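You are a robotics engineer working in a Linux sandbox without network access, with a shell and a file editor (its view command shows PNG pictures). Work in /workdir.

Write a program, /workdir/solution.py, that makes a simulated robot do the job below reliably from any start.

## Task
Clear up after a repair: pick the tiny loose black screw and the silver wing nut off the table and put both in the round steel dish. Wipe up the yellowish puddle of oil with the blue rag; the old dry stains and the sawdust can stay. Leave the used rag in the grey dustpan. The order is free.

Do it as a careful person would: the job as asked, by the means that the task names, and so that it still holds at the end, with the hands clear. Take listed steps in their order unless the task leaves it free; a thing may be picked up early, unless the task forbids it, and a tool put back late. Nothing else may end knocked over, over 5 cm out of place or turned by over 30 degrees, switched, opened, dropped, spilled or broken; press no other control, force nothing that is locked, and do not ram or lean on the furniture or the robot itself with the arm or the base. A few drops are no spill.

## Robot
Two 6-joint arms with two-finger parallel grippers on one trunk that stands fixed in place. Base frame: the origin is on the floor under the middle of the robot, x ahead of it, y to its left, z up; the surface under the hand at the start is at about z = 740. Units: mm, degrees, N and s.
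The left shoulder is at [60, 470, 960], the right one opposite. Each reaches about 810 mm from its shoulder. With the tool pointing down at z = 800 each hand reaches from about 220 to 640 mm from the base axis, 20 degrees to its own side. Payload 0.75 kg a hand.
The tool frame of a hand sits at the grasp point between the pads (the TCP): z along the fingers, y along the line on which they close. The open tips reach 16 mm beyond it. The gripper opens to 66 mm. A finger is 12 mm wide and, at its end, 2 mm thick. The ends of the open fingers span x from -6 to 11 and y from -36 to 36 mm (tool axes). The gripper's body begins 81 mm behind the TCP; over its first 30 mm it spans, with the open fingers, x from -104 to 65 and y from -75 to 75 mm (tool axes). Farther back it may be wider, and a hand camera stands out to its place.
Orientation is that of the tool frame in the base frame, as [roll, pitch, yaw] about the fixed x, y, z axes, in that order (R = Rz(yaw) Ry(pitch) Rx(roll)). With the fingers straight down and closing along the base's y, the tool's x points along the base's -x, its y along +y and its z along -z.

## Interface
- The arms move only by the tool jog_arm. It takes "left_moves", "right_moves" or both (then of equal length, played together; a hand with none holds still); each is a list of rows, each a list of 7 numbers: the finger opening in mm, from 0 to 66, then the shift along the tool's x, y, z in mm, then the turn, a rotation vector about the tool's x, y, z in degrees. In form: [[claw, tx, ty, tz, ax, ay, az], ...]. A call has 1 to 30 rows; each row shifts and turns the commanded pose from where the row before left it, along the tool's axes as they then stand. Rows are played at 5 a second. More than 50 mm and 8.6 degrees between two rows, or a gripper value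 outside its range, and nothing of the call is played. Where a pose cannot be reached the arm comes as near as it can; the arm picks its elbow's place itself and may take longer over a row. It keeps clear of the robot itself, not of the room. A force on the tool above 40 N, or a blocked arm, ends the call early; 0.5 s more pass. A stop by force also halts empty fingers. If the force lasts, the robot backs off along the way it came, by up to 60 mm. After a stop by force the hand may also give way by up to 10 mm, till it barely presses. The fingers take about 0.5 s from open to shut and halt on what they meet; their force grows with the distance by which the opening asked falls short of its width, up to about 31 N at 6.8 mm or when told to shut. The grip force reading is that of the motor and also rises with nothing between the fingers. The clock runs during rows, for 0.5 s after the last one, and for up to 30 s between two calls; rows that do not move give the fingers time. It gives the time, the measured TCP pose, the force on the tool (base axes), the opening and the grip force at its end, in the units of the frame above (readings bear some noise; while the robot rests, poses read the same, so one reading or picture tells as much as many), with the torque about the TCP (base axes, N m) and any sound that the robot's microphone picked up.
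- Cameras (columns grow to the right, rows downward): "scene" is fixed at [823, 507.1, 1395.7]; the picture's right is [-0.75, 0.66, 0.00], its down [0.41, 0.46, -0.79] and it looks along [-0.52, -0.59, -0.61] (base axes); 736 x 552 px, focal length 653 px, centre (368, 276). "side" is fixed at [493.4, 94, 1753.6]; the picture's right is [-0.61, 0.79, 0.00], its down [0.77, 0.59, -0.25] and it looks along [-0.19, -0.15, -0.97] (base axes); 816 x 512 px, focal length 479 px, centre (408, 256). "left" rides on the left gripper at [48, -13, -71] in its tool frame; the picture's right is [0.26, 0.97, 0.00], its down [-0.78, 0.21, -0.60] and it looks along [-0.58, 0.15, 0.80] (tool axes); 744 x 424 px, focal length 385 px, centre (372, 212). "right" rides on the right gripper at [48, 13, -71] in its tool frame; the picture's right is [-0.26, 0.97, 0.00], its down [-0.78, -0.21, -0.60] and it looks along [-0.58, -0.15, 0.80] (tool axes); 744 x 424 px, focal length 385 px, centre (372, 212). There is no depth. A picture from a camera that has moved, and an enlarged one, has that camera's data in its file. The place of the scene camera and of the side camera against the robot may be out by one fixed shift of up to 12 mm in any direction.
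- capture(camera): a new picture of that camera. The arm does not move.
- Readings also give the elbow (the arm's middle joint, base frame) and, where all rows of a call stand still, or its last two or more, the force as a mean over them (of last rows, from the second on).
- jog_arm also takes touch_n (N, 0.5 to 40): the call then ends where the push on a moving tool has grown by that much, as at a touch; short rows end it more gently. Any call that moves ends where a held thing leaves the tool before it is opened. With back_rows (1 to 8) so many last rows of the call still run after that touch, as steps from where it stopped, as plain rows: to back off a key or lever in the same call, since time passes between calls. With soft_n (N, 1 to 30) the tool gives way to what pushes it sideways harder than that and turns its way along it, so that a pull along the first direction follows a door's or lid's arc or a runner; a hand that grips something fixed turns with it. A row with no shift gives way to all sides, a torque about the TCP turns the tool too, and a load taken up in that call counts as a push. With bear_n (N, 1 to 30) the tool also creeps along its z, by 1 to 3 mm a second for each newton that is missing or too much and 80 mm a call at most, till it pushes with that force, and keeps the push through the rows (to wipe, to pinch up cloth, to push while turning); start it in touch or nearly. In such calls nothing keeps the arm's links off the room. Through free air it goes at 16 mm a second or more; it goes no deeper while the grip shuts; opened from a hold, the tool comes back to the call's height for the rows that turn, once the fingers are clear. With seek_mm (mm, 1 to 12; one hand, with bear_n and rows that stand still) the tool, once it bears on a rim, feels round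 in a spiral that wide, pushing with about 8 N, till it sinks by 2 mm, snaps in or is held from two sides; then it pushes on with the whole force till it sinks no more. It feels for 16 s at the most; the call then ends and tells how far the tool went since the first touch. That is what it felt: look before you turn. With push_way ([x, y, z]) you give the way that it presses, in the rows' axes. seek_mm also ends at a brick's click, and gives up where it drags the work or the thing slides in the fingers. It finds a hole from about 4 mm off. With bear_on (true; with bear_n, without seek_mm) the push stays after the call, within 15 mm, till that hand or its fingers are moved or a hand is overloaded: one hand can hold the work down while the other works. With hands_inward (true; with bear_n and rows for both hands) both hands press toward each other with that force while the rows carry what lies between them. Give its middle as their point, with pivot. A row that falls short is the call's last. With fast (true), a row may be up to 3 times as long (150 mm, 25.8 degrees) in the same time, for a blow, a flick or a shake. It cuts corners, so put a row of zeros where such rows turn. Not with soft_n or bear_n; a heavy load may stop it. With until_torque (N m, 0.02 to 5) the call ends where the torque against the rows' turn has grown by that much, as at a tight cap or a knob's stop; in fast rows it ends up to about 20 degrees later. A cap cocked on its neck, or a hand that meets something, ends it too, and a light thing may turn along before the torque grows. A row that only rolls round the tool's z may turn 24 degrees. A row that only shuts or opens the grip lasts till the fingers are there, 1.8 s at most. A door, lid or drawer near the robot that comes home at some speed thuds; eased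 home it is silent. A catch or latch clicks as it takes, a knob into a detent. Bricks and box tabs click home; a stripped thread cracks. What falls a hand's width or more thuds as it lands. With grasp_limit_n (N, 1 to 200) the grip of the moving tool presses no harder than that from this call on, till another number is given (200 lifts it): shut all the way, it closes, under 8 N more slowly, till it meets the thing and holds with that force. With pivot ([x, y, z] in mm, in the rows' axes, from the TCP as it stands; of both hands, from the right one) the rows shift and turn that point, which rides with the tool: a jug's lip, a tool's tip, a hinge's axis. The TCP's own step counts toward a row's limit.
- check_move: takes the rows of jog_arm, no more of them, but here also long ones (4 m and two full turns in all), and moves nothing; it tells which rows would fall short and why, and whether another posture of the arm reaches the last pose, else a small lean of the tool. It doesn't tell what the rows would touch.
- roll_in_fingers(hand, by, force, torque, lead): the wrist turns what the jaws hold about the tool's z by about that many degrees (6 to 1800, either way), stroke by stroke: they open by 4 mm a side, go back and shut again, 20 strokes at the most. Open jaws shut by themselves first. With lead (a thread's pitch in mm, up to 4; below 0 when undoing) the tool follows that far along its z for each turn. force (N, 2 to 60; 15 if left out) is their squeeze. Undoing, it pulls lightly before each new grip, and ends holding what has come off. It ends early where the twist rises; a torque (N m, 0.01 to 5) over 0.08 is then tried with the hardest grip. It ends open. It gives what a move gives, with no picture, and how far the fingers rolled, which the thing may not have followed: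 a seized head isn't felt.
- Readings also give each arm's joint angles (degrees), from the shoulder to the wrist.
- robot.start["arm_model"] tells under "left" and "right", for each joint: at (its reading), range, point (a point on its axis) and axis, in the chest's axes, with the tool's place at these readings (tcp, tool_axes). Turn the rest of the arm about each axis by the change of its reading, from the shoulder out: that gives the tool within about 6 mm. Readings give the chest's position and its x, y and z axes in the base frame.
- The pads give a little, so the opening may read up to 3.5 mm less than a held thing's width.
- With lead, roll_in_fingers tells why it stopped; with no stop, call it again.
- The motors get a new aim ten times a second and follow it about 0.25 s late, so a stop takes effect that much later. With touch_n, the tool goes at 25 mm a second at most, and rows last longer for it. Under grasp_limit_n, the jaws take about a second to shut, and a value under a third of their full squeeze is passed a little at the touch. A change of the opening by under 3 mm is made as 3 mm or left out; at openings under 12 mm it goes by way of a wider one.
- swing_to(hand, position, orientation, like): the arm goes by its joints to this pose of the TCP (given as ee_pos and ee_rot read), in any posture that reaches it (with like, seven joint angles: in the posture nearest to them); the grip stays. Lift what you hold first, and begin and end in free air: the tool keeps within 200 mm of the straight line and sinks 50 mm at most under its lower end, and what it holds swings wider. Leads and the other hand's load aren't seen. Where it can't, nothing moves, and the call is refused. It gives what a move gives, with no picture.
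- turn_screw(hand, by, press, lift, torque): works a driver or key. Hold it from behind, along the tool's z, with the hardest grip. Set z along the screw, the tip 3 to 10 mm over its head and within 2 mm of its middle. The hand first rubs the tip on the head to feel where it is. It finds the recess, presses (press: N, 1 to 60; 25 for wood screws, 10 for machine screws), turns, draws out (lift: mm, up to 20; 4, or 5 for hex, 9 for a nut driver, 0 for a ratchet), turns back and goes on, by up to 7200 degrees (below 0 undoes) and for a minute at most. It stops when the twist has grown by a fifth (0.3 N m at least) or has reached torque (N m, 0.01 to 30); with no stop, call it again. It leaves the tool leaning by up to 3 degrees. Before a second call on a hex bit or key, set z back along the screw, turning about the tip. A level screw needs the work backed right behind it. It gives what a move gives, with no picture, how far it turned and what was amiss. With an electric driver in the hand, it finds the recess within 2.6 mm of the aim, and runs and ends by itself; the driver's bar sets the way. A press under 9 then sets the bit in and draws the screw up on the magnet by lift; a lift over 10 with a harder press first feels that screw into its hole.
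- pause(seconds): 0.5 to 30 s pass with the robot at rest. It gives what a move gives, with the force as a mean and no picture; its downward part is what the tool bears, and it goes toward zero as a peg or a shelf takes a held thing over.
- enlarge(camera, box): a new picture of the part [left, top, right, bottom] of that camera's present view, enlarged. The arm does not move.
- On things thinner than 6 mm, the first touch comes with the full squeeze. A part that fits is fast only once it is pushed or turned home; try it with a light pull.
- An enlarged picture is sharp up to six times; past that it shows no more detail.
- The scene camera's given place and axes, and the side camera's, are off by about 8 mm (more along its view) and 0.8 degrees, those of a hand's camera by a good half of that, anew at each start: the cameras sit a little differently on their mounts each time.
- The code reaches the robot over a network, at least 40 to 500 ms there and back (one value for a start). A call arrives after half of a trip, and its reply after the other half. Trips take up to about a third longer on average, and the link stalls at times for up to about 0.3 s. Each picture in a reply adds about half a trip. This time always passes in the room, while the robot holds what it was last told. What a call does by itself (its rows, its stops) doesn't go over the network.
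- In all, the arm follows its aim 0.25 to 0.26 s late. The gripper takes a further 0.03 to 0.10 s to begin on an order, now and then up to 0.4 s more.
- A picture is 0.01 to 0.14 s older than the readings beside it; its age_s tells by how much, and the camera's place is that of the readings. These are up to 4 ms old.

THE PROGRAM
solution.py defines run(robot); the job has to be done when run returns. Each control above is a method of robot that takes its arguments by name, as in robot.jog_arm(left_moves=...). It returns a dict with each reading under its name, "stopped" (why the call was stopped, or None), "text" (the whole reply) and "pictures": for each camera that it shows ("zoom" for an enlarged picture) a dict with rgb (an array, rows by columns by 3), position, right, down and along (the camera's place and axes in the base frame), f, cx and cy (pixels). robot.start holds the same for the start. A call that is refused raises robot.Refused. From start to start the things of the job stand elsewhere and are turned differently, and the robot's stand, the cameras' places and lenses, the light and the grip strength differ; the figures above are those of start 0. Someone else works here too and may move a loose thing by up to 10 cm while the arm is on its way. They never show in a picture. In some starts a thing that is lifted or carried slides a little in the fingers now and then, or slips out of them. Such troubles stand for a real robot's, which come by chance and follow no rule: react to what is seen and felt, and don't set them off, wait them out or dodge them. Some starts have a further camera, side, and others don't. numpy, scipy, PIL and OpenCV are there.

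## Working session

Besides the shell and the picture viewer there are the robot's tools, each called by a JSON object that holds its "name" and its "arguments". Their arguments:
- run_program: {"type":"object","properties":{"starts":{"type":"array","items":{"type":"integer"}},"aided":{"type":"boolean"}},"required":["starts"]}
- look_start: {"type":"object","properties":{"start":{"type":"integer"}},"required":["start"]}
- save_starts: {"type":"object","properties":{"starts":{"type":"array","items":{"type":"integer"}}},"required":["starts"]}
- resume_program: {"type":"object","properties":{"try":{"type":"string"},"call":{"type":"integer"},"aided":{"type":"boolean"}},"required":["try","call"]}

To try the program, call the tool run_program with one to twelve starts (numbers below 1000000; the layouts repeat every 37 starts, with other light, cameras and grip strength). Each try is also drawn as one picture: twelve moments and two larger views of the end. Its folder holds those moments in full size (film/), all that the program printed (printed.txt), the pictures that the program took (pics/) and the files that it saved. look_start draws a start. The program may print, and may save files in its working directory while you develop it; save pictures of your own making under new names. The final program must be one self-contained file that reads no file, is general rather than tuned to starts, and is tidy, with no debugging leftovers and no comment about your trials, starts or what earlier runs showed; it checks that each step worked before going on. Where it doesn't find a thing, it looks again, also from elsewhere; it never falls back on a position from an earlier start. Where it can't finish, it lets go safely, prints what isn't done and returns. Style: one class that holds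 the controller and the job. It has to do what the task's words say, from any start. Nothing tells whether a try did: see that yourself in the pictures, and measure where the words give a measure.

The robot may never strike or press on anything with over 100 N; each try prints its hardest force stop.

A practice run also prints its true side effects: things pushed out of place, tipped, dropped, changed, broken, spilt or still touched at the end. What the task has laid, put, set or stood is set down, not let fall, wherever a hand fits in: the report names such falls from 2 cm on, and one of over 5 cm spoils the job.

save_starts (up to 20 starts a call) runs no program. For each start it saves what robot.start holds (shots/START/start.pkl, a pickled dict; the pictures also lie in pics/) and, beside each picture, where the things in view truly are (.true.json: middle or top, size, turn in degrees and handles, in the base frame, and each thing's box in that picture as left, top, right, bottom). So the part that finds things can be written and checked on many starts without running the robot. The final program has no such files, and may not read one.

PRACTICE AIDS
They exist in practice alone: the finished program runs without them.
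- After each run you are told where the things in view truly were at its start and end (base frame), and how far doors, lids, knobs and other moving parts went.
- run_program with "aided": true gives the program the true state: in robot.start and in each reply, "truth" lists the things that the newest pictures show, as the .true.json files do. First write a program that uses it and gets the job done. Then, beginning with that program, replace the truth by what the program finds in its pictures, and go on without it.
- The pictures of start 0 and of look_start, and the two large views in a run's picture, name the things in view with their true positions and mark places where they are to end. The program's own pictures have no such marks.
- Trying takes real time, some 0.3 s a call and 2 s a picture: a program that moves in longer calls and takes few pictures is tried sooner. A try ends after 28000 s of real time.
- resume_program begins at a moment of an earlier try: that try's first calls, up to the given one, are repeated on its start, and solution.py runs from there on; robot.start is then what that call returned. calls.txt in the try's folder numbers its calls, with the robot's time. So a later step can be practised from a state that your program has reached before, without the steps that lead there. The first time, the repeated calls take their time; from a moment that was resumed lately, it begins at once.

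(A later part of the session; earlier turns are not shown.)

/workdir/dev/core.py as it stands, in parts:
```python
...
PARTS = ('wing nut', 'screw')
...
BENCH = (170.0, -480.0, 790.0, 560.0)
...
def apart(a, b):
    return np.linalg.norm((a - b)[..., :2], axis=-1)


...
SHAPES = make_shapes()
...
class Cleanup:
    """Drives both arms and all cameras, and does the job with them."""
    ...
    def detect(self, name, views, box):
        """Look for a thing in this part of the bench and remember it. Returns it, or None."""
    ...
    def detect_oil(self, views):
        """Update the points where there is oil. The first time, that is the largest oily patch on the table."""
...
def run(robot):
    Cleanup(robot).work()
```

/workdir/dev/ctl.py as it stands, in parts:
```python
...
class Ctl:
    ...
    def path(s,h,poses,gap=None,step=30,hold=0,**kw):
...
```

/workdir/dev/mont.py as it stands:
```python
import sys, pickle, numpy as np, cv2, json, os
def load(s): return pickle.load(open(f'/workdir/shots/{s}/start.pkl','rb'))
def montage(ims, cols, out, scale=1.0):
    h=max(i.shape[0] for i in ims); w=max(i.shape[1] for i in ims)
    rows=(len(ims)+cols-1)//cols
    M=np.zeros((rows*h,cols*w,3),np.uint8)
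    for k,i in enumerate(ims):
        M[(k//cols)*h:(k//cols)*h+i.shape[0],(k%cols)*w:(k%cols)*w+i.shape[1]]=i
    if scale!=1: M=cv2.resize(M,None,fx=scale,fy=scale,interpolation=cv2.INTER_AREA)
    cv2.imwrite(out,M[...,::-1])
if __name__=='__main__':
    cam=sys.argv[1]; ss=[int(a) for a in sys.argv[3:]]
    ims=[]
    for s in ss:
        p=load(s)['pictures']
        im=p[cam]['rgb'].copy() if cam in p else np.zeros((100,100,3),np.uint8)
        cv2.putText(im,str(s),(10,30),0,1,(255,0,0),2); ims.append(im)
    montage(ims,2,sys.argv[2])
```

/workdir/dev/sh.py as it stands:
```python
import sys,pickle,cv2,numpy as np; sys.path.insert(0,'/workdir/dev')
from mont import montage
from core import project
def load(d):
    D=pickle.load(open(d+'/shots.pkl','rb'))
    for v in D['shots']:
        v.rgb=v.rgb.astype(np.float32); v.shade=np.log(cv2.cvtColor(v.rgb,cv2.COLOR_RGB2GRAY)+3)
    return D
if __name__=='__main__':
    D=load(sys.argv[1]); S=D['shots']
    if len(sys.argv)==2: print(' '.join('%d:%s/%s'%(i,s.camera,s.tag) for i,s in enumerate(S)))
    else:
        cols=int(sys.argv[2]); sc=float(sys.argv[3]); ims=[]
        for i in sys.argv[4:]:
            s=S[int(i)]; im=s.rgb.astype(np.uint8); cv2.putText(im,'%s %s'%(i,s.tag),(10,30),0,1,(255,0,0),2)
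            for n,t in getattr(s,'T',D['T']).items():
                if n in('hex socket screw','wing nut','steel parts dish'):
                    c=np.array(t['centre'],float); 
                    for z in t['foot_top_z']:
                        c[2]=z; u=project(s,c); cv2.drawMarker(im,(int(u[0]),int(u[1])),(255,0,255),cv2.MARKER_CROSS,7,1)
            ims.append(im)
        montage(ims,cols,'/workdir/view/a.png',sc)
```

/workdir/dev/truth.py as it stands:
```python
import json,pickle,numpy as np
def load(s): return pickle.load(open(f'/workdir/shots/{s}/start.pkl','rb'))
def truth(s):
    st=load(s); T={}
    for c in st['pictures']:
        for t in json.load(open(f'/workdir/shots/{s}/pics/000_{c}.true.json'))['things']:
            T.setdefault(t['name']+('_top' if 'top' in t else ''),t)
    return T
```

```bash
        other = [apart(points, self.things[part].position) > 12 for part in PARTS if part != name and part in self.things]
        return np.all([near, points[..., 0] > PLANK_FRONT, *other], 0)

    def detect_rag(self, views, box):
        step = 3.0
        grid = plane_grid(box, step, TABLE + 10)
        cloth = ndimage.binary_fill_holes(largest(colour_maps(views, grid)[0] > 0.55))
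        if cloth.sum() * step ** 2 < 3000:
            return None
        depth = ndimage.distance_transform_edt(np.pad(cloth, 1))[1:-1, 1:-1] * step
        return SimpleNamespace(position=grid[cloth].mean(0), points=grid[cloth], depth=depth[cloth])

    def find(self, name):
        """See a thing afresh: first where it last was, then all over the bench, from one set of places and another."""
        last = self.things.pop(name, None)
        if last:
            radius = 250 if name == 'rag' else 120
            extent = radius + (0 if name == 'rag' else SHAPES[name].size / 2)
            if self.detect(name, self.observe(last.position, extent), square(last.position, radius)):
                return self.things[name]
        for stations in (SURVEY, SEARCH):
            if self.detect(name, self.tour(stations), BENCH):
                return self.things[name]
        return None

    def has_moved(self, name):
        """Whether the dish or the dustpan is now somewhere else."""
        last = self.things[name]
        views = self.observe(last.position, 110 + SHAPES[name].size / 2)
        still = fit_shape(name, views, [last.position], SHAPES[name].step)
        now = self.detect(name, views, square(last.position, 110))
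        if now and apart(now.position, last.position) > 8 and now.score > 1.3 * still.score:
            return True
        self.things[name] = last
        return False

    def detect_oil(self, views):
        """Update the points where there is oil. The first time, that is the largest oily patch on the table."""
        if self.puddle is None:
            grid = plane_grid(BENCH, 2.0, TABLE)
            patch = largest((colour_maps(views, grid)[1] > 0.17) & (self.footing(grid) > 0))
            if patch.sum() > 100:
                self.puddle = self.oil = grid[patch]
        else:
            grid = plane_grid(square(self.puddle.mean(0), 110), 2.0, TABLE)
            _, oil, seen = colour_maps(views, grid)
            distance = apart(grid[:, :, None], self.puddle[::7]).min(2)
            left = ndimage.binary_opening((oil > np.where(distance < 8, 0.1, 0.17)) & (distance < 50), np.ones((2, 2)))
            hidden = ~seen & (apart(grid[:, :, None], self.oil[::3]).min(2, initial=np.inf) < 3)
            self.oil = grid[left | hidden]

    # The screw and the wing nut

    def in_dish(self, name):
        return (name in self.things and 'dish' in self.things
                and apart(self.things[name].position, self.things['dish'].position) < 64)

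    def sight(self, hand, name, span):
        """See a part again with the hand that is over it. Returns it, or None if it is not there."""
        part = fit_shape(name, [self.look(hand)], [self.things[name].position], span)
        if part.score < SHAPES[name].sure:
            return None
        self.things[name] = part
        return part

    def pick_part(self, hand, name):
        part = self.things[name]
        depth = 0.5 + min(self.misses[name], 3)
        grasp = self.plan(hand, part.position, 30, name, part.axis)
        self.gap[hand] = 30.0
        if not (self.travel(hand, grasp.position + 80 * UP, grasp.rotation, CRUISE)
                and self.move(hand, (grasp.position + 32 * UP, grasp.rotation), step=12)):
            return False
        part = self.sight(hand, name, 14)
        grasp = part and self.plan(hand, part.position, 30, name, part.axis)
        if not (grasp and self.move(hand, (grasp.position + 28 * UP, grasp.rotation), step=8)):
            return False
        for _ in range(3):
            if not self.move(hand, (part.position + grasp.offset + 2 * UP, grasp.rotation), step=7):
                return False
            part = self.sight(hand, name, 8)
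            if not part:
                return False
            along, across, _ = (part.position + grasp.offset - self.pose(hand)[0]) * [1, 1, 0] @ grasp.rotation
            if abs(along) < 2.0 and abs(across) < 3.0:
                break
        self.move(hand, (part.position + grasp.offset - depth * UP, grasp.rotation), step=4, free=False)
        self.grip(hand, 0)
        if self.holds(hand):
            self.move(hand, (part.position + grasp.offset + 25 * UP, grasp.rotation), step=8)
        self.misses[name] += not self.holds(hand)
        return self.holds(hand)

    def carry(self, hand, name, position, rotation, lowest):
        """Travel with a thing in the fingers. Tells whether it arrived with the hand."""
        for _ in range(3):
            arrived = self.travel(hand, position, rotation, lowest, step=25)
            self.things[name].position = at_height(self.pose(hand)[0], TABLE)
            if arrived or not self.holds(hand):
                break
        return arrived and self.holds(hand)

    def set_down(self, hand, name, place, gap):
        self.move(hand, (place.position, place.rotation), step=12, free=False)
        self.things[name].position = at_height(self.pose(hand)[0] - place.offset, TABLE)
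        self.grip(hand, gap)

    def put_in_dish(self, hand, name):
        height = DISH_RIM + TIP + 12
        for _ in range(4):
            place = self.plan_in_dish(hand, name)
            if not place:
                return self.hand_over(hand, name, 26, height)
            if not self.carry(hand, name, at_height(place.position, height), place.rotation, height):
                return
            if self.has_moved('dish'):
                continue
            self.move(hand, (place.position + 6 * UP, place.rotation), step=10)
            if not self.has_moved('dish'):
                return self.set_down(hand, name, place, 26)

    def hand_over(self, hand, name, gap, height):
        place = self.plan_handover(hand, name, gap)
        if place and self.carry(hand, name, at_height(place.position, height), place.rotation, height):
            self.set_down(hand, name, place, gap)

    def let_go(self, hand, name):
        """Set down on free table whatever the hand still holds, and take the hand away."""
        if self.holds(hand):
            position, rotation = self.pose(hand)
            spots = plane_grid(square(position, 150), 15, TABLE + 1).reshape(-1, 3)
            free = np.minimum(self.footing(spots, name), spots[:, 0] - PLANK_FRONT - 40)
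            spots = spots[np.argsort(apart(spots, position) - 5 * np.minimum(free, 40))[:8]]
            place = self.cheapest(self.plan(hand, spot, 30, name) for spot in spots)
            height = RAG_CRUISE if name == 'rag' else DISH_RIM + TIP + 12
            if place and self.carry(hand, name, at_height(place.position, height), place.rotation, height):
                self.set_down(hand, name, place, 30)
        if self.gap[hand] == 0:
            self.grip(hand, 30)
        self.park(hand)

    def stow_part(self, name):
        """Put a part in the dish, by way of the other hand if need be. Tells whether it is seen there."""
        for _ in range(9):
            if name not in self.things or 'dish' not in self.things or self.in_dish(name):
                break
            part = self.things[name]
            grasps = [self.plan(hand, part.position, 30, name, part.axis) for hand in HANDS]
            grasp = (self.cheapest(g for g in grasps if g and self.plan_in_dish(g.hand, name))
                     or self.cheapest(grasps))
            if not grasp:
                break
            self.busy = grasp.hand
            if self.pick_part(grasp.hand, name):
                self.put_in_dish(grasp.hand, name)
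            self.let_go(grasp.hand, name)
            self.has_moved('dish')
            self.find(name)
        return self.in_dish(name)

    # The rag

    def plan_pinch(self, hand):
        rag = self.things['rag']
        merit = np.minimum(rag.depth, 35) - 0.5 * apart(rag.points, rag.position)
        merit -= 2 * np.maximum(apart(rag.points, self.chain[hand].shoulder) - 685, 0)
        merit -= 2 * np.maximum(30 - self.clearance(rag.points), 0)
        for i in np.argsort(-merit)[:400:40]:
            pinch = self.plan(hand, at_height(rag.points[i], self.support(rag.points[i]) + 2), 50)
            if pinch and rag.depth[i] > 8:
                pinch.cost += apart(rag.points[i], rag.position) / 10
                return pinch
        return None

    def pick_rag(self, pinch):
        hand, spot = pinch.hand, pinch.position - pinch.offset
        self.gap[hand] = 50.0
        if not (self.travel(hand, pinch.position + 60 * UP, pinch.rotation, CRUISE)
                and self.move(hand, (pinch.position + 25 * UP, pinch.rotation), step=12, free=False)):
            return False
        last = self.things['rag']
        rag = self.detect('rag', [self.look(hand), *self.observe(spot, 200)], square(spot, 200))
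        if not rag or apart(rag.position, last.position) > 30:
            return False
        self.move(hand, (pinch.position - 2 * min(self.misses['rag'], 3) * UP, pinch.rotation), step=10, free=False)
        self.grip(hand, 0)
        if self.holds(hand):
            self.move(hand, (pinch.position + 100 * UP, pinch.rotation), step=15)
        self.misses['rag'] += not self.holds(hand)
        return self.holds(hand)

    def is_wiped(self):
        return self.oil is not None and len(self.oil) < 3

    def plan_wipe(self, hand):
        return self.plan(hand, strokes(self.oil), 4)

    def plan_in_dustpan(self, hand):
        pan = self.things['dustpan']
        return self.plan(hand, at_height(pan.position, TABLE + 18), 50)

    def wipe(self, hand):
        """One go over the oil and a look at what is left. Tells whether the hand still has the rag."""
        path, wiping = strokes(self.oil), self.plan_wipe(hand)
        first = at_height(self.oil.mean(0), TABLE) + wiping.offset
        if not self.carry(hand, 'rag', at_height(first, RAG_CRUISE), wiping.rotation, RAG_CRUISE):
            return False
        if self.move(hand, (first + 15 * UP, wiping.rotation), step=20, free=False):
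            self.move(hand, *[(spot + wiping.offset - 3 * UP, wiping.rotation) for spot in (*path, *path[-2::-1])],
                      step=12, free=False)
        away = at_height(self.chain[hand].shoulder - first, 0)
        aside = at_height(first + away / np.linalg.norm(away) * min(170, np.linalg.norm(away) - 280), RAG_CRUISE)
        if not self.carry(hand, 'rag', aside, wiping.rotation, RAG_CRUISE):
            return False
        self.detect_oil(self.observe(self.puddle.mean(0), 110))
        return True

    def put_in_dustpan(self, hand):
        for _ in range(4):
            place = self.plan_in_dustpan(hand)
            if not place:
                return self.hand_over(hand, 'rag', 50, RAG_CRUISE)
            if not self.carry(hand, 'rag', at_height(place.position, RAG_CRUISE), place.rotation, RAG_CRUISE):
                return
            if not self.has_moved('dustpan'):
                return self.set_down(hand, 'rag', place, 50)

    def is_discarded(self):
        return 'rag' in self.things and np.mean(self.in_dustpan(self.things['rag'].points)) > 0.9

    def use_rag(self):
        """Wipe up the oil and leave the rag in the dustpan, passing it between the hands if need be."""
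        wipes = 0
        for _ in range(9):
            wet = self.oil is not None and not self.is_wiped() and wipes < 6
            if 'rag' not in self.things or (not wet and (self.is_discarded() or 'dustpan' not in self.things)):
                break
            next_step = self.plan_wipe if wet else self.plan_in_dustpan
            pinches = [self.plan_pinch(hand) for hand in HANDS]
            pinch = self.cheapest(p for p in pinches if p and next_step(p.hand)) or self.cheapest(pinches)
            if not pinch:
                break
            hand = self.busy = pinch.hand
            held = self.pick_rag(pinch)
            while held and wet and self.plan_wipe(hand):
                held = self.wipe(hand)
                wipes += 1
                wet = not self.is_wiped() and wipes < 6
            if held and wet:
                self.hand_over(hand, 'rag', 50, RAG_CRUISE)
            elif held and 'dustpan' in self.things:
                self.put_in_dustpan(hand)
            self.let_go(hand, 'rag')
            self.find('rag')
            if self.puddle is not None:
                self.detect_oil(self.observe(self.puddle.mean(0), 110))

    # The job

    def survey(self):
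        for hand in HANDS:
            self.synchronise(hand)
        for hand in HANDS:
            self.park(hand)
        views = self.tour(SURVEY)
        self.calibrate(views)
        for attempt in range(2):
            missing = [name for name in ('dish', 'dustpan', *PARTS, 'rag')
                       if name not in self.things and not self.detect(name, views, BENCH)]
            if self.puddle is None:
                self.detect_oil(views)
            if attempt or not (missing or self.puddle is None):
                break
            views = self.tour(SEARCH)
        return views

    def work(self):
        self.survey()
        for name in PARTS:
            self.stow_part(name)
        self.use_rag()
        undone = [f'the {name} is not in the dish' for name in PARTS if not self.in_dish(name)]
        undone += [] if self.is_wiped() else ['the oil is not wiped up']
        undone += [] if self.is_discarded() else ['the rag is not in the dustpan']
        print('Not done: ' + '; '.join(undone) + '.' if undone else 'Done.')


def run(robot):
    Cleanup(robot).work()
E
cat > dev/devcls.py <<'E'


import pickle, time, traceback, copy
TN={'screw':'hex socket screw','wing nut':'wing nut','dish':'steel parts dish','dustpan':'dustpan_top','rag':'shop rag'}
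class Spy:
    def __init__(s,robot,dev): s._r=robot; s._d=dev; s.start=robot.start; s.Refused=robot.Refused
    def __getattr__(s,k):
        f=getattr(s._r,k)
        def g(**kw):
            r=f(**kw); s._d.note(r)
            if r.get('stopped'): s._d.log('   !!',k,r['stopped'])
            return r
        return g
_fit_shape=fit_shape
DEV=None
def fit_shape(name,views,seeds,span):
    t=time.process_time(); f=_fit_shape(name,views,seeds,span); d=DEV
    if d:
        tp=d.tp(name)
        d.log('   fit %s v%d.. n%d span%.0f -> %s yaw %.0f rest %d score %.2f | err %s  %.1fs'%(name,views[0].id,len(views),span,f.position.round(1),f.yaw,[p is f.pieces for p,_ in SHAPES[name].rests].index(True),f.score,None if tp is None else (f.position-tp)[:2].round(1),time.process_time()-t))
        d.fits.append(dict(name=name,views=[v.id for v in views],seeds=np.array(seeds),span=span,T=d.T.get(TN[name])))
    return f
class Dev(Cleanup):
    def __init__(s, robot):
        global DEV; DEV=s
        s.f=open('log.txt','w'); s.shots=[]; s.T={}; s.fits=[]; s.tag=''
        super().__init__(Spy(robot,s)); s.note(robot.start)
    def note(s,r):
        for t in r.get('truth',[]) or []: s.T[t['name']+('_top' if 'top' in t else '')]=t
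    def tp(s,name):
        t=s.T.get(TN[name]); return None if t is None else np.array(t.get('top',t.get('centre')),float)
    def log(s,*a): print(*a,file=s.f,flush=True)
    def look(s,camera,box=None):
        v=super().look(camera,box); v.tag=s.tag; v.id=len(s.shots); s.shots.append(v); v.gap=s.state.get(camera+'_finger_gap'); v.T=dict(s.T); return v
    def move(s,hand,*poses,**kw):
        ok=super().move(hand,*poses,**kw); p,R=s.pose(hand)
        if not ok or p[2]<900: s.log('%5.1f %s -> %s err %s lean %.0f F %s gap %.1f'%(s.state['clock'],hand,poses[-1][0].round(0),(p-poses[-1][0]).round(1),np.degrees(np.arccos(-R[2,2])),s.state[hand+'_contact_force'],s.state[hand+'_finger_gap']), '' if ok else 'FAILED')
        return ok
    def grip(s,hand,gap):
        super().grip(hand,gap); s.log('%5.1f %s grip %s -> %.1f/%.1f %s'%(s.state['clock'],hand,gap,s.state[hand+'_finger_gap'],s.state[hand+'_gripper_force'],s.pose(hand)[0].round(1)))
    def detect_oil(s,views):
        super().detect_oil(views); s.log('   oil v%d..'%views[0].id,None if s.oil is None else (len(s.oil),s.oil.mean(0).round(0) if len(s.oil) else ''))
    def detect_rag(s,views,box):
        r=super().detect_rag(views,box); s.log('   rag v%d..'%views[0].id,r and (r.position.round(0),len(r.points)*9,round(float(np.mean(s.in_dustpan(r.points))),2)),s.tp('rag')); return r
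    def calibrate(s,views):
        super().calibrate(views)
        s.log('links',len(s.links),[sum(len(x) for a,b,x,y in s.links if a is v or b is v) for v in views],'res %.2f'%np.mean(np.concatenate([np.abs(project(b,on_plane(a,x,TABLE))-y).ravel() for a,b,x,y in s.links])))
        for k,v in s.error.items(): s.log(k,v,s.mount.get(k),np.exp(s.white[k]).round(0))
    def save(s):
        for v in s.shots: v.rgb=v.rgb.astype(np.uint8); del v.shade
        pickle.dump(dict(shots=s.shots,T=s.T,error=s.error,mount=s.mount,fits=s.fits,puddle=s.puddle),open('shots.pkl','wb'))
def _traced(n):
    f=getattr(Dev,n)
    def g(s,*a,**k):
        s.tag=n; s.log('%5.1f > %s %s'%(s.state['clock'],n,[x for x in a if isinstance(x,str)])); return f(s,*a,**k)
    setattr(Dev,n,g)
for _n in('pick_part','put_in_dish','hand_over','let_go','find','pick_rag','wipe','put_in_dustpan','tour','has_moved'): _traced(_n)
def run(robot):
    np.set_printoptions(precision=2,suppress=True,linewidth=200)
    c=Dev(robot)
    try: job(c)
    except Exception: c.log(traceback.format_exc()); raise
    finally: c.log('cpu %.0f'%time.process_time()); c.save()
def job(c): c.work()
E
cat > dev/t_survey.py <<'E'
def job(c):
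    for h in HANDS: c.synchronise(h)
    for h in HANDS: c.park(h)
    views=c.tour(SURVEY); c.calibrate(views)
E
dev/build.sh dev/core.py dev/devcls.py dev/t_survey.py; python -m pyflakes dev/core.py 2>&1 | head; python -c "import solution"
```

```text
python3.13: No module named pyflakes
```

{"name": "run_program", "arguments": {"starts": [1,4,9,11,14,17,20,22], "aided": true}}

```text
start 1: the program ran to its end; ended at 31 s after 20 calls; force stops 0; side effects: none; picture: runs/011_start1/film.png
truly, at the start (base frame, mm): hex socket screw middle [352.0, -138.0, 748.0], turned -180.0 degrees; steel parts dish middle [594.0, 54.0, 761.0], turned 90.0 degrees; wing nut middle [474.0, -9.0, 750.0], turned 8.0 degrees; shop rag middle [647.0, 287.0, 751.0], its own corners [[675.0, 314.0, 741.0], [747.0, 254.0, 741.0], [656.0, 179.0, 765.0], [529.0, 330.0, 741.0]], 54% lying open; dustpan top [343.0, 386.0, 745.0], turned -103.0 degrees; dustpan middle [352.0, 423.0, 772.0], turned -103.0 degrees; lid middle [600.0, 520.0, 899.0], turned -90.0 degrees; paint tin middle [600.0, 520.0, 818.0], turned -90.0 degrees
truly, at the end (base frame, mm): hex socket screw middle [352.0, -138.0, 748.0], turned -180.0 degrees; steel parts dish middle [594.0, 54.0, 761.0], turned 90.0 degrees; wing nut middle [474.0, -9.0, 750.0], turned 8.0 degrees; shop rag middle [647.0, 287.0, 751.0], its own corners [[675.0, 314.0, 741.0], [747.0, 254.0, 741.0], [656.0, 179.0, 765.0], [529.0, 330.0, 741.0]], 54% lying open; dustpan top [343.0, 386.0, 745.0], turned -103.0 degrees; dustpan middle [352.0, 423.0, 772.0], turned -103.0 degrees; lid middle [600.0, 520.0, 899.0], turned -90.0 degrees; paint tin middle [600.0, 520.0, 818.0], turned -90.0 degrees
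truly, parts that move: multimeter dial turns from -60 (shut) to 60 (open) degrees: -60 at the start, -60 to -60 on the way, -60 at the end

start 4: the program ran to its end; ended at 26 s after 20 calls; force stops 0; side effects: none; picture: runs/011_start4/film.png
truly, at the start (base frame, mm): hex socket screw middle [398.0, -139.0, 748.0], turned 177.0 degrees; steel parts dish middle [627.0, 67.0, 761.0], turned -77.0 degrees; wing nut middle [451.0, -78.0, 750.0], turned -151.0 degrees; shop rag middle [597.0, 287.0, 751.0], its own corners [[625.0, 314.0, 741.0], [697.0, 254.0, 741.0], [606.0, 178.0, 765.0], [480.0, 330.0, 741.0]], 54% lying open; dustpan top [321.0, 342.0, 745.0], turned 90.0 degrees; dustpan middle [321.0, 304.0, 772.0], turned 90.0 degrees; lid middle [550.0, 520.0, 899.0], turned -90.0 degrees; nine-volt battery middle [650.0, -100.0, 764.0], turned -76.0 degrees; nine-volt battery middle [660.0, -50.0, 764.0], turned -111.0 degrees; multimeter dial middle [636.0, -240.0, 779.0], turned to -60.0 degrees (shut -60.0, open 60.0); multimeter middle [650.0, -240.0, 757.0], turned -90.0 degrees; paint tin middle [550.0, 520.0, 818.0], turned -90.0 degrees
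truly, at the end (base frame, mm): hex socket screw middle [398.0, -139.0, 748.0], turned 177.0 degrees; steel parts dish middle [627.0, 67.0, 761.0], turned -77.0 degrees; wing nut middle [451.0, -78.0, 750.0], turned -151.0 degrees; shop rag middle [597.0, 287.0, 751.0], its own corners [[625.0, 314.0, 741.0], [697.0, 254.0, 741.0], [606.0, 178.0, 765.0], [480.0, 330.0, 741.0]], 54% lying open; dustpan top [321.0, 342.0, 745.0], turned 90.0 degrees; lid middle [550.0, 520.0, 899.0], turned -90.0 degrees; dustpan middle [321.0, 304.0, 772.0], turned 90.0 degrees; paint tin middle [550.0, 520.0, 818.0], turned -90.0 degrees
truly, parts that move: multimeter dial turns from -60 (shut) to 60 (open) degrees: -60 at the start, -60 to -60 on the way, -60 at the end

start 9: the program ran to its end; ended at 28 s after 20 calls; force stops 0; side effects: none; picture: runs/011_start9/film.png
truly, at the start (base frame, mm): hex socket screw middle [472.0, -167.0, 748.0], turned -46.0 degrees; steel parts dish middle [642.0, 76.0, 761.0], turned 90.0 degrees; wing nut middle [575.0, -72.0, 750.0], turned -179.0 degrees; shop rag middle [647.0, 287.0, 751.0], its own corners [[675.0, 314.0, 741.0], [747.0, 254.0, 741.0], [656.0, 178.0, 765.0], [530.0, 330.0, 741.0]], 54% lying open; dustpan top [331.0, 412.0, 745.0], turned -101.0 degrees; dustpan middle [338.0, 449.0, 772.0], turned -101.0 degrees; lid middle [600.0, 520.0, 899.0], turned -90.0 degrees; nine-volt battery middle [700.0, -100.0, 764.0], turned -76.0 degrees; paint tin middle [600.0, 520.0, 818.0], turned -90.0 degrees; multimeter dial middle [686.0, -240.0, 779.0], turned to -60.0 degrees (shut -60.0, open 60.0); nine-volt battery middle [710.0, -50.0, 764.0], turned -111.0 degrees
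truly, at the end (base frame, mm): hex socket screw middle [472.0, -167.0, 748.0], turned -46.0 degrees; steel parts dish middle [642.0, 76.0, 761.0], turned 90.0 degrees; wing nut middle [575.0, -72.0, 750.0], turned -179.0 degrees; shop rag middle [647.0, 287.0, 751.0], its own corners [[675.0, 314.0, 741.0], [747.0, 254.0, 741.0], [656.0, 178.0, 765.0], [530.0, 330.0, 741.0]], 54% lying open; dustpan top [331.0, 412.0, 745.0], turned -101.0 degrees; dustpan middle [338.0, 449.0, 772.0], turned -101.0 degrees; lid middle [600.0, 520.0, 899.0], turned -90.0 degrees; paint tin middle [600.0, 520.0, 818.0], turned -90.0 degrees
truly, parts that move: multimeter dial turns from -60 (shut) to 60 (open) degrees: -60 at the start, -60 to -60 on the way, -60 at the end

start 11: the program ran to its end; ended at 25 s after 20 calls; force stops 0; side effects: none; picture: runs/011_start11/film.png
truly, at the start (base frame, mm): hex socket screw middle [270.0, -232.0, 748.0], turned 165.0 degrees; steel parts dish middle [495.0, 39.0, 761.0], turned -4.0 degrees; wing nut middle [576.0, -128.0, 750.0], turned -130.0 degrees; shop rag middle [597.0, 237.0, 751.0], its own corners [[625.0, 264.0, 741.0], [697.0, 204.0, 741.0], [606.0, 128.0, 765.0], [480.0, 280.0, 741.0]], 54% lying open; dustpan top [330.0, 340.0, 745.0], turned 90.0 degrees; dustpan middle [330.0, 302.0, 772.0], turned 90.0 degrees; lid middle [550.0, 470.0, 899.0], turned -90.0 degrees; nine-volt battery middle [650.0, -150.0, 764.0], turned -76.0 degrees; multimeter dial middle [636.0, -290.0, 779.0], turned to -60.0 degrees (shut -60.0, open 60.0); nine-volt battery middle [660.0, -100.0, 764.0], turned -111.0 degrees
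truly, at the end (base frame, mm): hex socket screw middle [270.0, -232.0, 748.0], turned 165.0 degrees; steel parts dish middle [495.0, 39.0, 761.0], turned -4.0 degrees; wing nut middle [576.0, -128.0, 750.0], turned -130.0 degrees; shop rag middle [597.0, 237.0, 751.0], its own corners [[625.0, 264.0, 741.0], [697.0, 204.0, 741.0], [606.0, 128.0, 765.0], [480.0, 280.0, 741.0]], 54% lying open; dustpan top [330.0, 340.0, 745.0], turned 90.0 degrees; lid middle [550.0, 470.0, 899.0], turned -90.0 degrees; dustpan middle [330.0, 302.0, 772.0], turned 90.0 degrees; paint tin middle [550.0, 470.0, 818.0], turned -90.0 degrees
truly, parts that move: multimeter dial turns from -60 (shut) to 60 (open) degrees: -60 at the start, -60 to -60 on the way, -60 at the end

start 14: the program ran to its end; ended at 28 s after 20 calls; force stops 0; side effects: none; picture: runs/011_start14/film.png
truly, at the start (base frame, mm): hex socket screw middle [229.0, -139.0, 748.0], turned -20.0 degrees; steel parts dish middle [459.0, -109.0, 761.0], turned -87.0 degrees; wing nut middle [352.0, -78.0, 750.0], turned -138.0 degrees; shop rag middle [597.0, 237.0, 751.0], its own corners [[625.0, 264.0, 741.0], [697.0, 204.0, 741.0], [606.0, 128.0, 765.0], [480.0, 280.0, 741.0]], 54% lying open; dustpan top [320.0, 404.0, 745.0], turned -94.0 degrees; dustpan middle [323.0, 442.0, 772.0], turned -94.0 degrees; lid middle [550.0, 470.0, 899.0], turned -90.0 degrees; paint tin middle [550.0, 470.0, 818.0], turned -90.0 degrees; nine-volt battery middle [660.0, -100.0, 764.0], turned -111.0 degrees; nine-volt battery middle [650.0, -150.0, 764.0], turned -76.0 degrees; multimeter dial middle [636.0, -290.0, 779.0], turned to -60.0 degrees (shut -60.0, open 60.0)
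truly, at the end (base frame, mm): hex socket screw middle [229.0, -139.0, 748.0], turned -20.0 degrees; steel parts dish middle [459.0, -109.0, 761.0], turned -87.0 degrees; wing nut middle [352.0, -78.0, 750.0], turned -138.0 degrees; shop rag middle [597.0, 237.0, 751.0], its own corners [[625.0, 264.0, 741.0], [697.0, 204.0, 741.0], [606.0, 128.0, 765.0], [480.0, 280.0, 741.0]], 54% lying open; dustpan top [320.0, 404.0, 745.0], turned -94.0 degrees; lid middle [550.0, 470.0, 899.0], turned -90.0 degrees; dustpan middle [323.0, 442.0, 772.0], turned -94.0 degrees; paint tin middle [550.0, 470.0, 818.0], turned -90.0 degrees
truly, parts that move: multimeter dial turns from -60 (shut) to 60 (open) degrees: -60 at the start, -60 to -60 on the way, -60 at the end

start 17: the program ran to its end; ended at 29 s after 20 calls; force stops 0; side effects: none; picture: runs/011_start17/film.png
truly, at the start (base frame, mm): hex socket screw middle [444.0, -286.0, 748.0], turned -42.0 degrees; steel parts dish middle [651.0, -120.0, 761.0], turned 106.0 degrees; wing nut middle [402.0, -233.0, 750.0], turned 10.0 degrees; shop rag middle [647.0, 87.0, 751.0], its own corners [[675.0, 114.0, 741.0], [747.0, 54.0, 741.0], [656.0, -21.0, 765.0], [529.0, 130.0, 741.0]], 54% lying open; dustpan top [345.0, 326.0, 745.0], turned 97.0 degrees; dustpan middle [350.0, 288.0, 772.0], turned 97.0 degrees; lid middle [600.0, 320.0, 899.0], turned -90.0 degrees; nine-volt battery middle [710.0, -250.0, 764.0], turned -111.0 degrees; nine-volt battery middle [700.0, -300.0, 764.0], turned -76.0 degrees
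truly, at the end (base frame, mm): hex socket screw middle [444.0, -286.0, 748.0], turned -42.0 degrees; steel parts dish middle [651.0, -120.0, 761.0], turned 106.0 degrees; wing nut middle [402.0, -233.0, 750.0], turned 10.0 degrees; shop rag middle [647.0, 87.0, 751.0], its own corners [[675.0, 114.0, 741.0], [747.0, 54.0, 741.0], [656.0, -21.0, 765.0], [529.0, 130.0, 741.0]], 54% lying open; dustpan top [345.0, 326.0, 745.0], turned 97.0 degrees; dustpan middle [350.0, 288.0, 772.0], turned 97.0 degrees; lid middle [600.0, 320.0, 899.0], turned -90.0 degrees; paint tin middle [600.0, 320.0, 818.0], turned -90.0 degrees
truly, parts that move: degreaser bottle trigger turns from 0 (shut) to 20 (open) degrees: -0 at the start, -0 to -0 on the way, -0 at the end; multimeter dial turns from -60 (shut) to 60 (open) degrees: -60 at the start, -60 to -60 on the way, -60 at the end

start 20: the program ran to its end; ended at 24 s after 20 calls; force stops 0; side effects: none; picture: runs/011_start20/film.png
truly, at the start (base frame, mm): steel parts dish middle [483.0, 13.0, 761.0], turned 95.0 degrees; wing nut middle [520.0, -119.0, 750.0], turned -137.0 degrees; shop rag middle [597.0, 237.0, 751.0], its own corners [[625.0, 264.0, 741.0], [697.0, 204.0, 741.0], [606.0, 129.0, 765.0], [479.0, 280.0, 741.0]], 54% lying open; dustpan top [313.0, 375.0, 745.0], turned -80.0 degrees; dustpan middle [306.0, 412.0, 772.0], turned -80.0 degrees; multimeter dial middle [636.0, -290.0, 779.0], turned to -60.0 degrees (shut -60.0, open 60.0); multimeter middle [650.0, -290.0, 757.0], turned -90.0 degrees; lid middle [550.0, 470.0, 899.0], turned -90.0 degrees
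truly, at the end (base frame, mm): steel parts dish middle [483.0, 13.0, 761.0], turned 95.0 degrees; wing nut middle [520.0, -119.0, 750.0], turned -137.0 degrees; shop rag middle [597.0, 237.0, 751.0], its own corners [[625.0, 264.0, 741.0], [697.0, 204.0, 741.0], [606.0, 129.0, 765.0], [479.0, 280.0, 741.0]], 54% lying open; dustpan top [313.0, 375.0, 745.0], turned -80.0 degrees; lid middle [550.0, 470.0, 899.0], turned -90.0 degrees; dustpan middle [306.0, 412.0, 772.0], turned -80.0 degrees; paint tin middle [550.0, 470.0, 818.0], turned -90.0 degrees
truly, parts that move: multimeter dial turns from -60 (shut) to 60 (open) degrees: -60 at the start, -60 to -60 on the way, -60 at the end

start 22: the program ran to its end; ended at 29 s after 20 calls; force stops 0; side effects: none; picture: runs/011_start22/film.png
truly, at the start (base frame, mm): steel parts dish middle [592.0, -122.0, 761.0], turned 94.0 degrees; wing nut middle [474.0, -26.0, 750.0], turned 126.0 degrees; shop rag middle [647.0, 237.0, 751.0], its own corners [[675.0, 264.0, 741.0], [747.0, 204.0, 741.0], [656.0, 129.0, 765.0], [529.0, 280.0, 741.0]], 54% lying open; dustpan top [339.0, 347.0, 745.0], turned 102.0 degrees; dustpan middle [347.0, 310.0, 772.0], turned 102.0 degrees; lid middle [600.0, 470.0, 899.0], turned -90.0 degrees; paint tin middle [600.0, 470.0, 818.0], turned -90.0 degrees; nine-volt battery middle [700.0, -150.0, 764.0], turned -76.0 degrees
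truly, at the end (base frame, mm): steel parts dish middle [592.0, -122.0, 761.0], turned 94.0 degrees; wing nut middle [474.0, -26.0, 750.0], turned 126.0 degrees; shop rag middle [647.0, 237.0, 751.0], its own corners [[675.0, 264.0, 741.0], [747.0, 204.0, 741.0], [656.0, 129.0, 765.0], [529.0, 280.0, 741.0]], 54% lying open; dustpan top [339.0, 347.0, 745.0], turned 102.0 degrees; lid middle [600.0, 470.0, 899.0], turned -90.0 degrees; dustpan middle [347.0, 310.0, 772.0], turned 102.0 degrees; paint tin middle [600.0, 470.0, 818.0], turned -90.0 degrees
truly, parts that move: multimeter dial turns from -60 (shut) to 60 (open) degrees: -60 at the start, -60 to -60 on the way, -60 at the end
```

```bash
cd /workdir; cat > dev/ev1.py <<'E'
import sys,time,glob; sys.path.insert(0,'/workdir/dev')
import core; from core import *
from sh import load
import truth
np.set_printoptions(precision=1,suppress=True,linewidth=200)
TN={'screw':'hex socket screw','wing nut':'wing nut','dish':'steel parts dish','dustpan':'dustpan_top','rag':'shop rag'}
LAST=[]
_bf=core.best_fit
def bf(*a):
    f=_bf(*a); LAST.append((a[4],f)); return f
core.best_fit=bf
def mk(D):
    c=Cleanup(SimpleNamespace(start=truth.load(0))); c.error=D['error']; return c
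def ev(run,drop=()):
    D=load(run); views=[v for v in D['shots'][:8] if v.camera not in drop]; c=mk(D); T=views[-1].T; out=run[5:]
    for name in('dish','dustpan',*PARTS,'rag'):
        LAST.clear(); t=time.time(); th=c.detect(name,views,BENCH); tt=T.get(TN[name])
        tp=np.array(tt.get('top',tt.get('centre')),float) if tt else th.position
        if name=='rag': out+=' | rag %s'%(th and (th.position-tp)[:2]); continue
        fine=[f for s,f in LAST if s<SHAPES[name].step]; good=max([f.score for f in fine if apart(f.position,tp)<15],default=0); bad=max([f.score for f in fine if apart(f.position,tp)>=15],default=0)
        out+=' | %s %.2f/%.2f %s'%(name[:4],good,bad,th and '%.1f'%apart(th.position,tp))
        if th and th.axis is not None and tt: out+=' y%.0f'%((th.yaw-tt['yaw']+90)%180-90)
        out+=' %.0fs'%(time.time()-t)
    c.detect_oil(views); out+=' | oil %s'%(None if c.oil is None else '%d %s'%(len(c.oil),(c.oil.mean(0)-tp)[:2].round(0)))
    return out
def both(r): return ev(r)+'\n'+ev(r,('side',))
if __name__=='__main__':
    from multiprocessing import Pool
    cv2.setNumThreads(1)
    for o in Pool(2).imap(both,sys.argv[1:]): print(o,flush=True)
E
export OMP_NUM_THREADS=1 OPENBLAS_NUM_THREADS=1; grep -h links runs/011*/log.txt; python dev/ev1.py runs/011*
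```

```text
links 27 [733, 983, 255, 649, 334, 471, 583, 342] res 0.27
links 28 [806, 883, 253, 546, 160, 520, 484, 328] res 0.27
links 28 [902, 1069, 402, 560, 379, 432, 620, 370] res 0.22
links 26 [875, 1004, 168, 593, 283, 592, 608, 353] res 0.22
links 27 [1067, 1130, 323, 537, 209, 585, 446, 303] res 0.22
links 28 [1145, 1207, 374, 613, 436, 597, 747, 353] res 0.18
links 28 [726, 836, 219, 545, 250, 523, 609, 294] res 0.29
links 26 [834, 1069, 232, 750, 266, 572, 667, 366] res 0.23
011_start1 | dish 1.11/0.32 6.8 1s | dust 0.61/0.00 11.0 y-0 9s | wing 0.84/0.51 4.8 y4 2s | scre 0.70/0.46 3.3 1s | rag [-10.6  -8.7] | oil 935 [-275. -242.]
011_start1 | dish 0.95/0.28 5.9 1s | dust 0.41/0.32 8.4 y-0 7s | wing 0.76/0.52 4.7 y4 2s | scre 0.57/0.43 2.7 1s | rag [ -7.7 -10.2] | oil 943 [-275. -241.]
011_start11 | dish 1.48/0.52 1.1 1s | dust 0.53/0.34 1.7 y0 8s | wing 0.89/0.48 0.6 y1 3s | scre 0.68/0.43 1.1 1s | rag [-13.7  -4.9] | oil 918 [-276. -239.]
011_start11 | dish 1.31/0.41 1.1 1s | dust 0.00/0.30 322.0 y-8 7s | wing 0.83/0.50 0.4 y1 2s | scre 0.52/0.44 0.9 1s | rag [-12.6  -6. ] | oil 914 [-276. -239.]
011_start14 | dish 1.12/0.43 4.1 1s | dust 0.51/0.35 5.0 y1 8s | wing 0.84/0.42 1.9 y0 2s | scre 0.81/0.36 2.1 1s | rag [-15.7  -1.1] | oil 985 [-278. -237.]
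011_start14 | dish 0.97/0.43 4.0 1s | dust 0.37/0.32 4.9 y2 7s | wing 0.73/0.40 2.3 y-3 2s | scre 0.66/0.33 1.9 1s | rag [-13.   -0.4] | oil 1001 [-278. -237.]
011_start17 | dish 0.77/0.37 3.4 1s | dust 0.61/0.32 2.3 y-1 8s | wing 0.86/0.47 4.4 y-4 2s | scre 0.81/0.49 4.3 1s | rag [-16.6  -3. ] | oil 946 [-280. -237.]
011_start17 | dish 0.61/0.36 3.4 1s | dust 0.50/0.26 2.3 y-1 7s | wing 0.83/0.47 3.9 y2 2s | scre 0.68/0.47 4.3 1s | rag [-13.6  -1.4] | oil 966 [-281. -237.]
011_start20 | dish 1.34/0.41 1.4 1s | dust 0.57/0.48 1.3 y0 8s | wing 0.83/0.58 2.3 y-4 2s | scre 0.76/0.46 2.4 1s | rag [-17.   -4.9] | oil 939 [-278. -238.]
011_start20 | dish 1.19/0.33 1.4 1s | dust 0.00/0.39 221.7 y2 7s | wing 0.77/0.61 2.5 y-4 2s | scre 0.61/0.39 2.5 1s | rag [-15.7  -3.8] | oil 962 [-278. -238.]
011_start22 | dish 1.05/0.29 2.7 1s | dust 0.56/0.38 5.1 y2 9s | wing 0.87/0.42 2.0 y0 2s | scre 0.53/0.43 3.0 1s | rag [-16.4  -1. ] | oil 934 [-277. -237.]
011_start22 | dish 0.86/0.22 2.7 1s | dust 0.43/0.34 5.6 y2 7s | wing 0.76/0.36 2.9 y-3 2s | scre 0.00/0.26 None 1s | rag [-14.9   0.7] | oil 938 [-277. -237.]
011_start4 | dish 0.93/0.32 6.4 1s | dust 0.53/0.37 5.5 y0 8s | wing 0.91/0.44 6.2 y-2 3s | scre 0.83/0.45 6.6 1s | rag [-19.7  -5.8] | oil 947 [-283. -239.]
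011_start4 | dish 0.78/0.26 6.4 1s | dust 0.35/0.32 5.4 y0 7s | wing 0.86/0.41 6.2 y-2 2s | scre 0.68/0.44 6.6 1s | rag [-18.1  -7.3] | oil 962 [-283. -239.]
011_start9 | dish 0.95/0.25 1.8 1s | dust 0.56/0.42 1.7 y0 9s | wing 0.96/0.38 1.6 y-1 2s | scre 0.71/0.36 1.6 1s | rag [-13.7  -4.2] | oil 898 [-277. -238.]
011_start9 | dish 0.81/0.23 1.8 1s | dust 0.39/0.33 1.8 y0 7s | wing 0.91/0.40 1.3 y-1 2s | scre 0.59/0.32 1.6 1s | rag [-12.5  -6.3] | oil 907 [-277. -238.]
```

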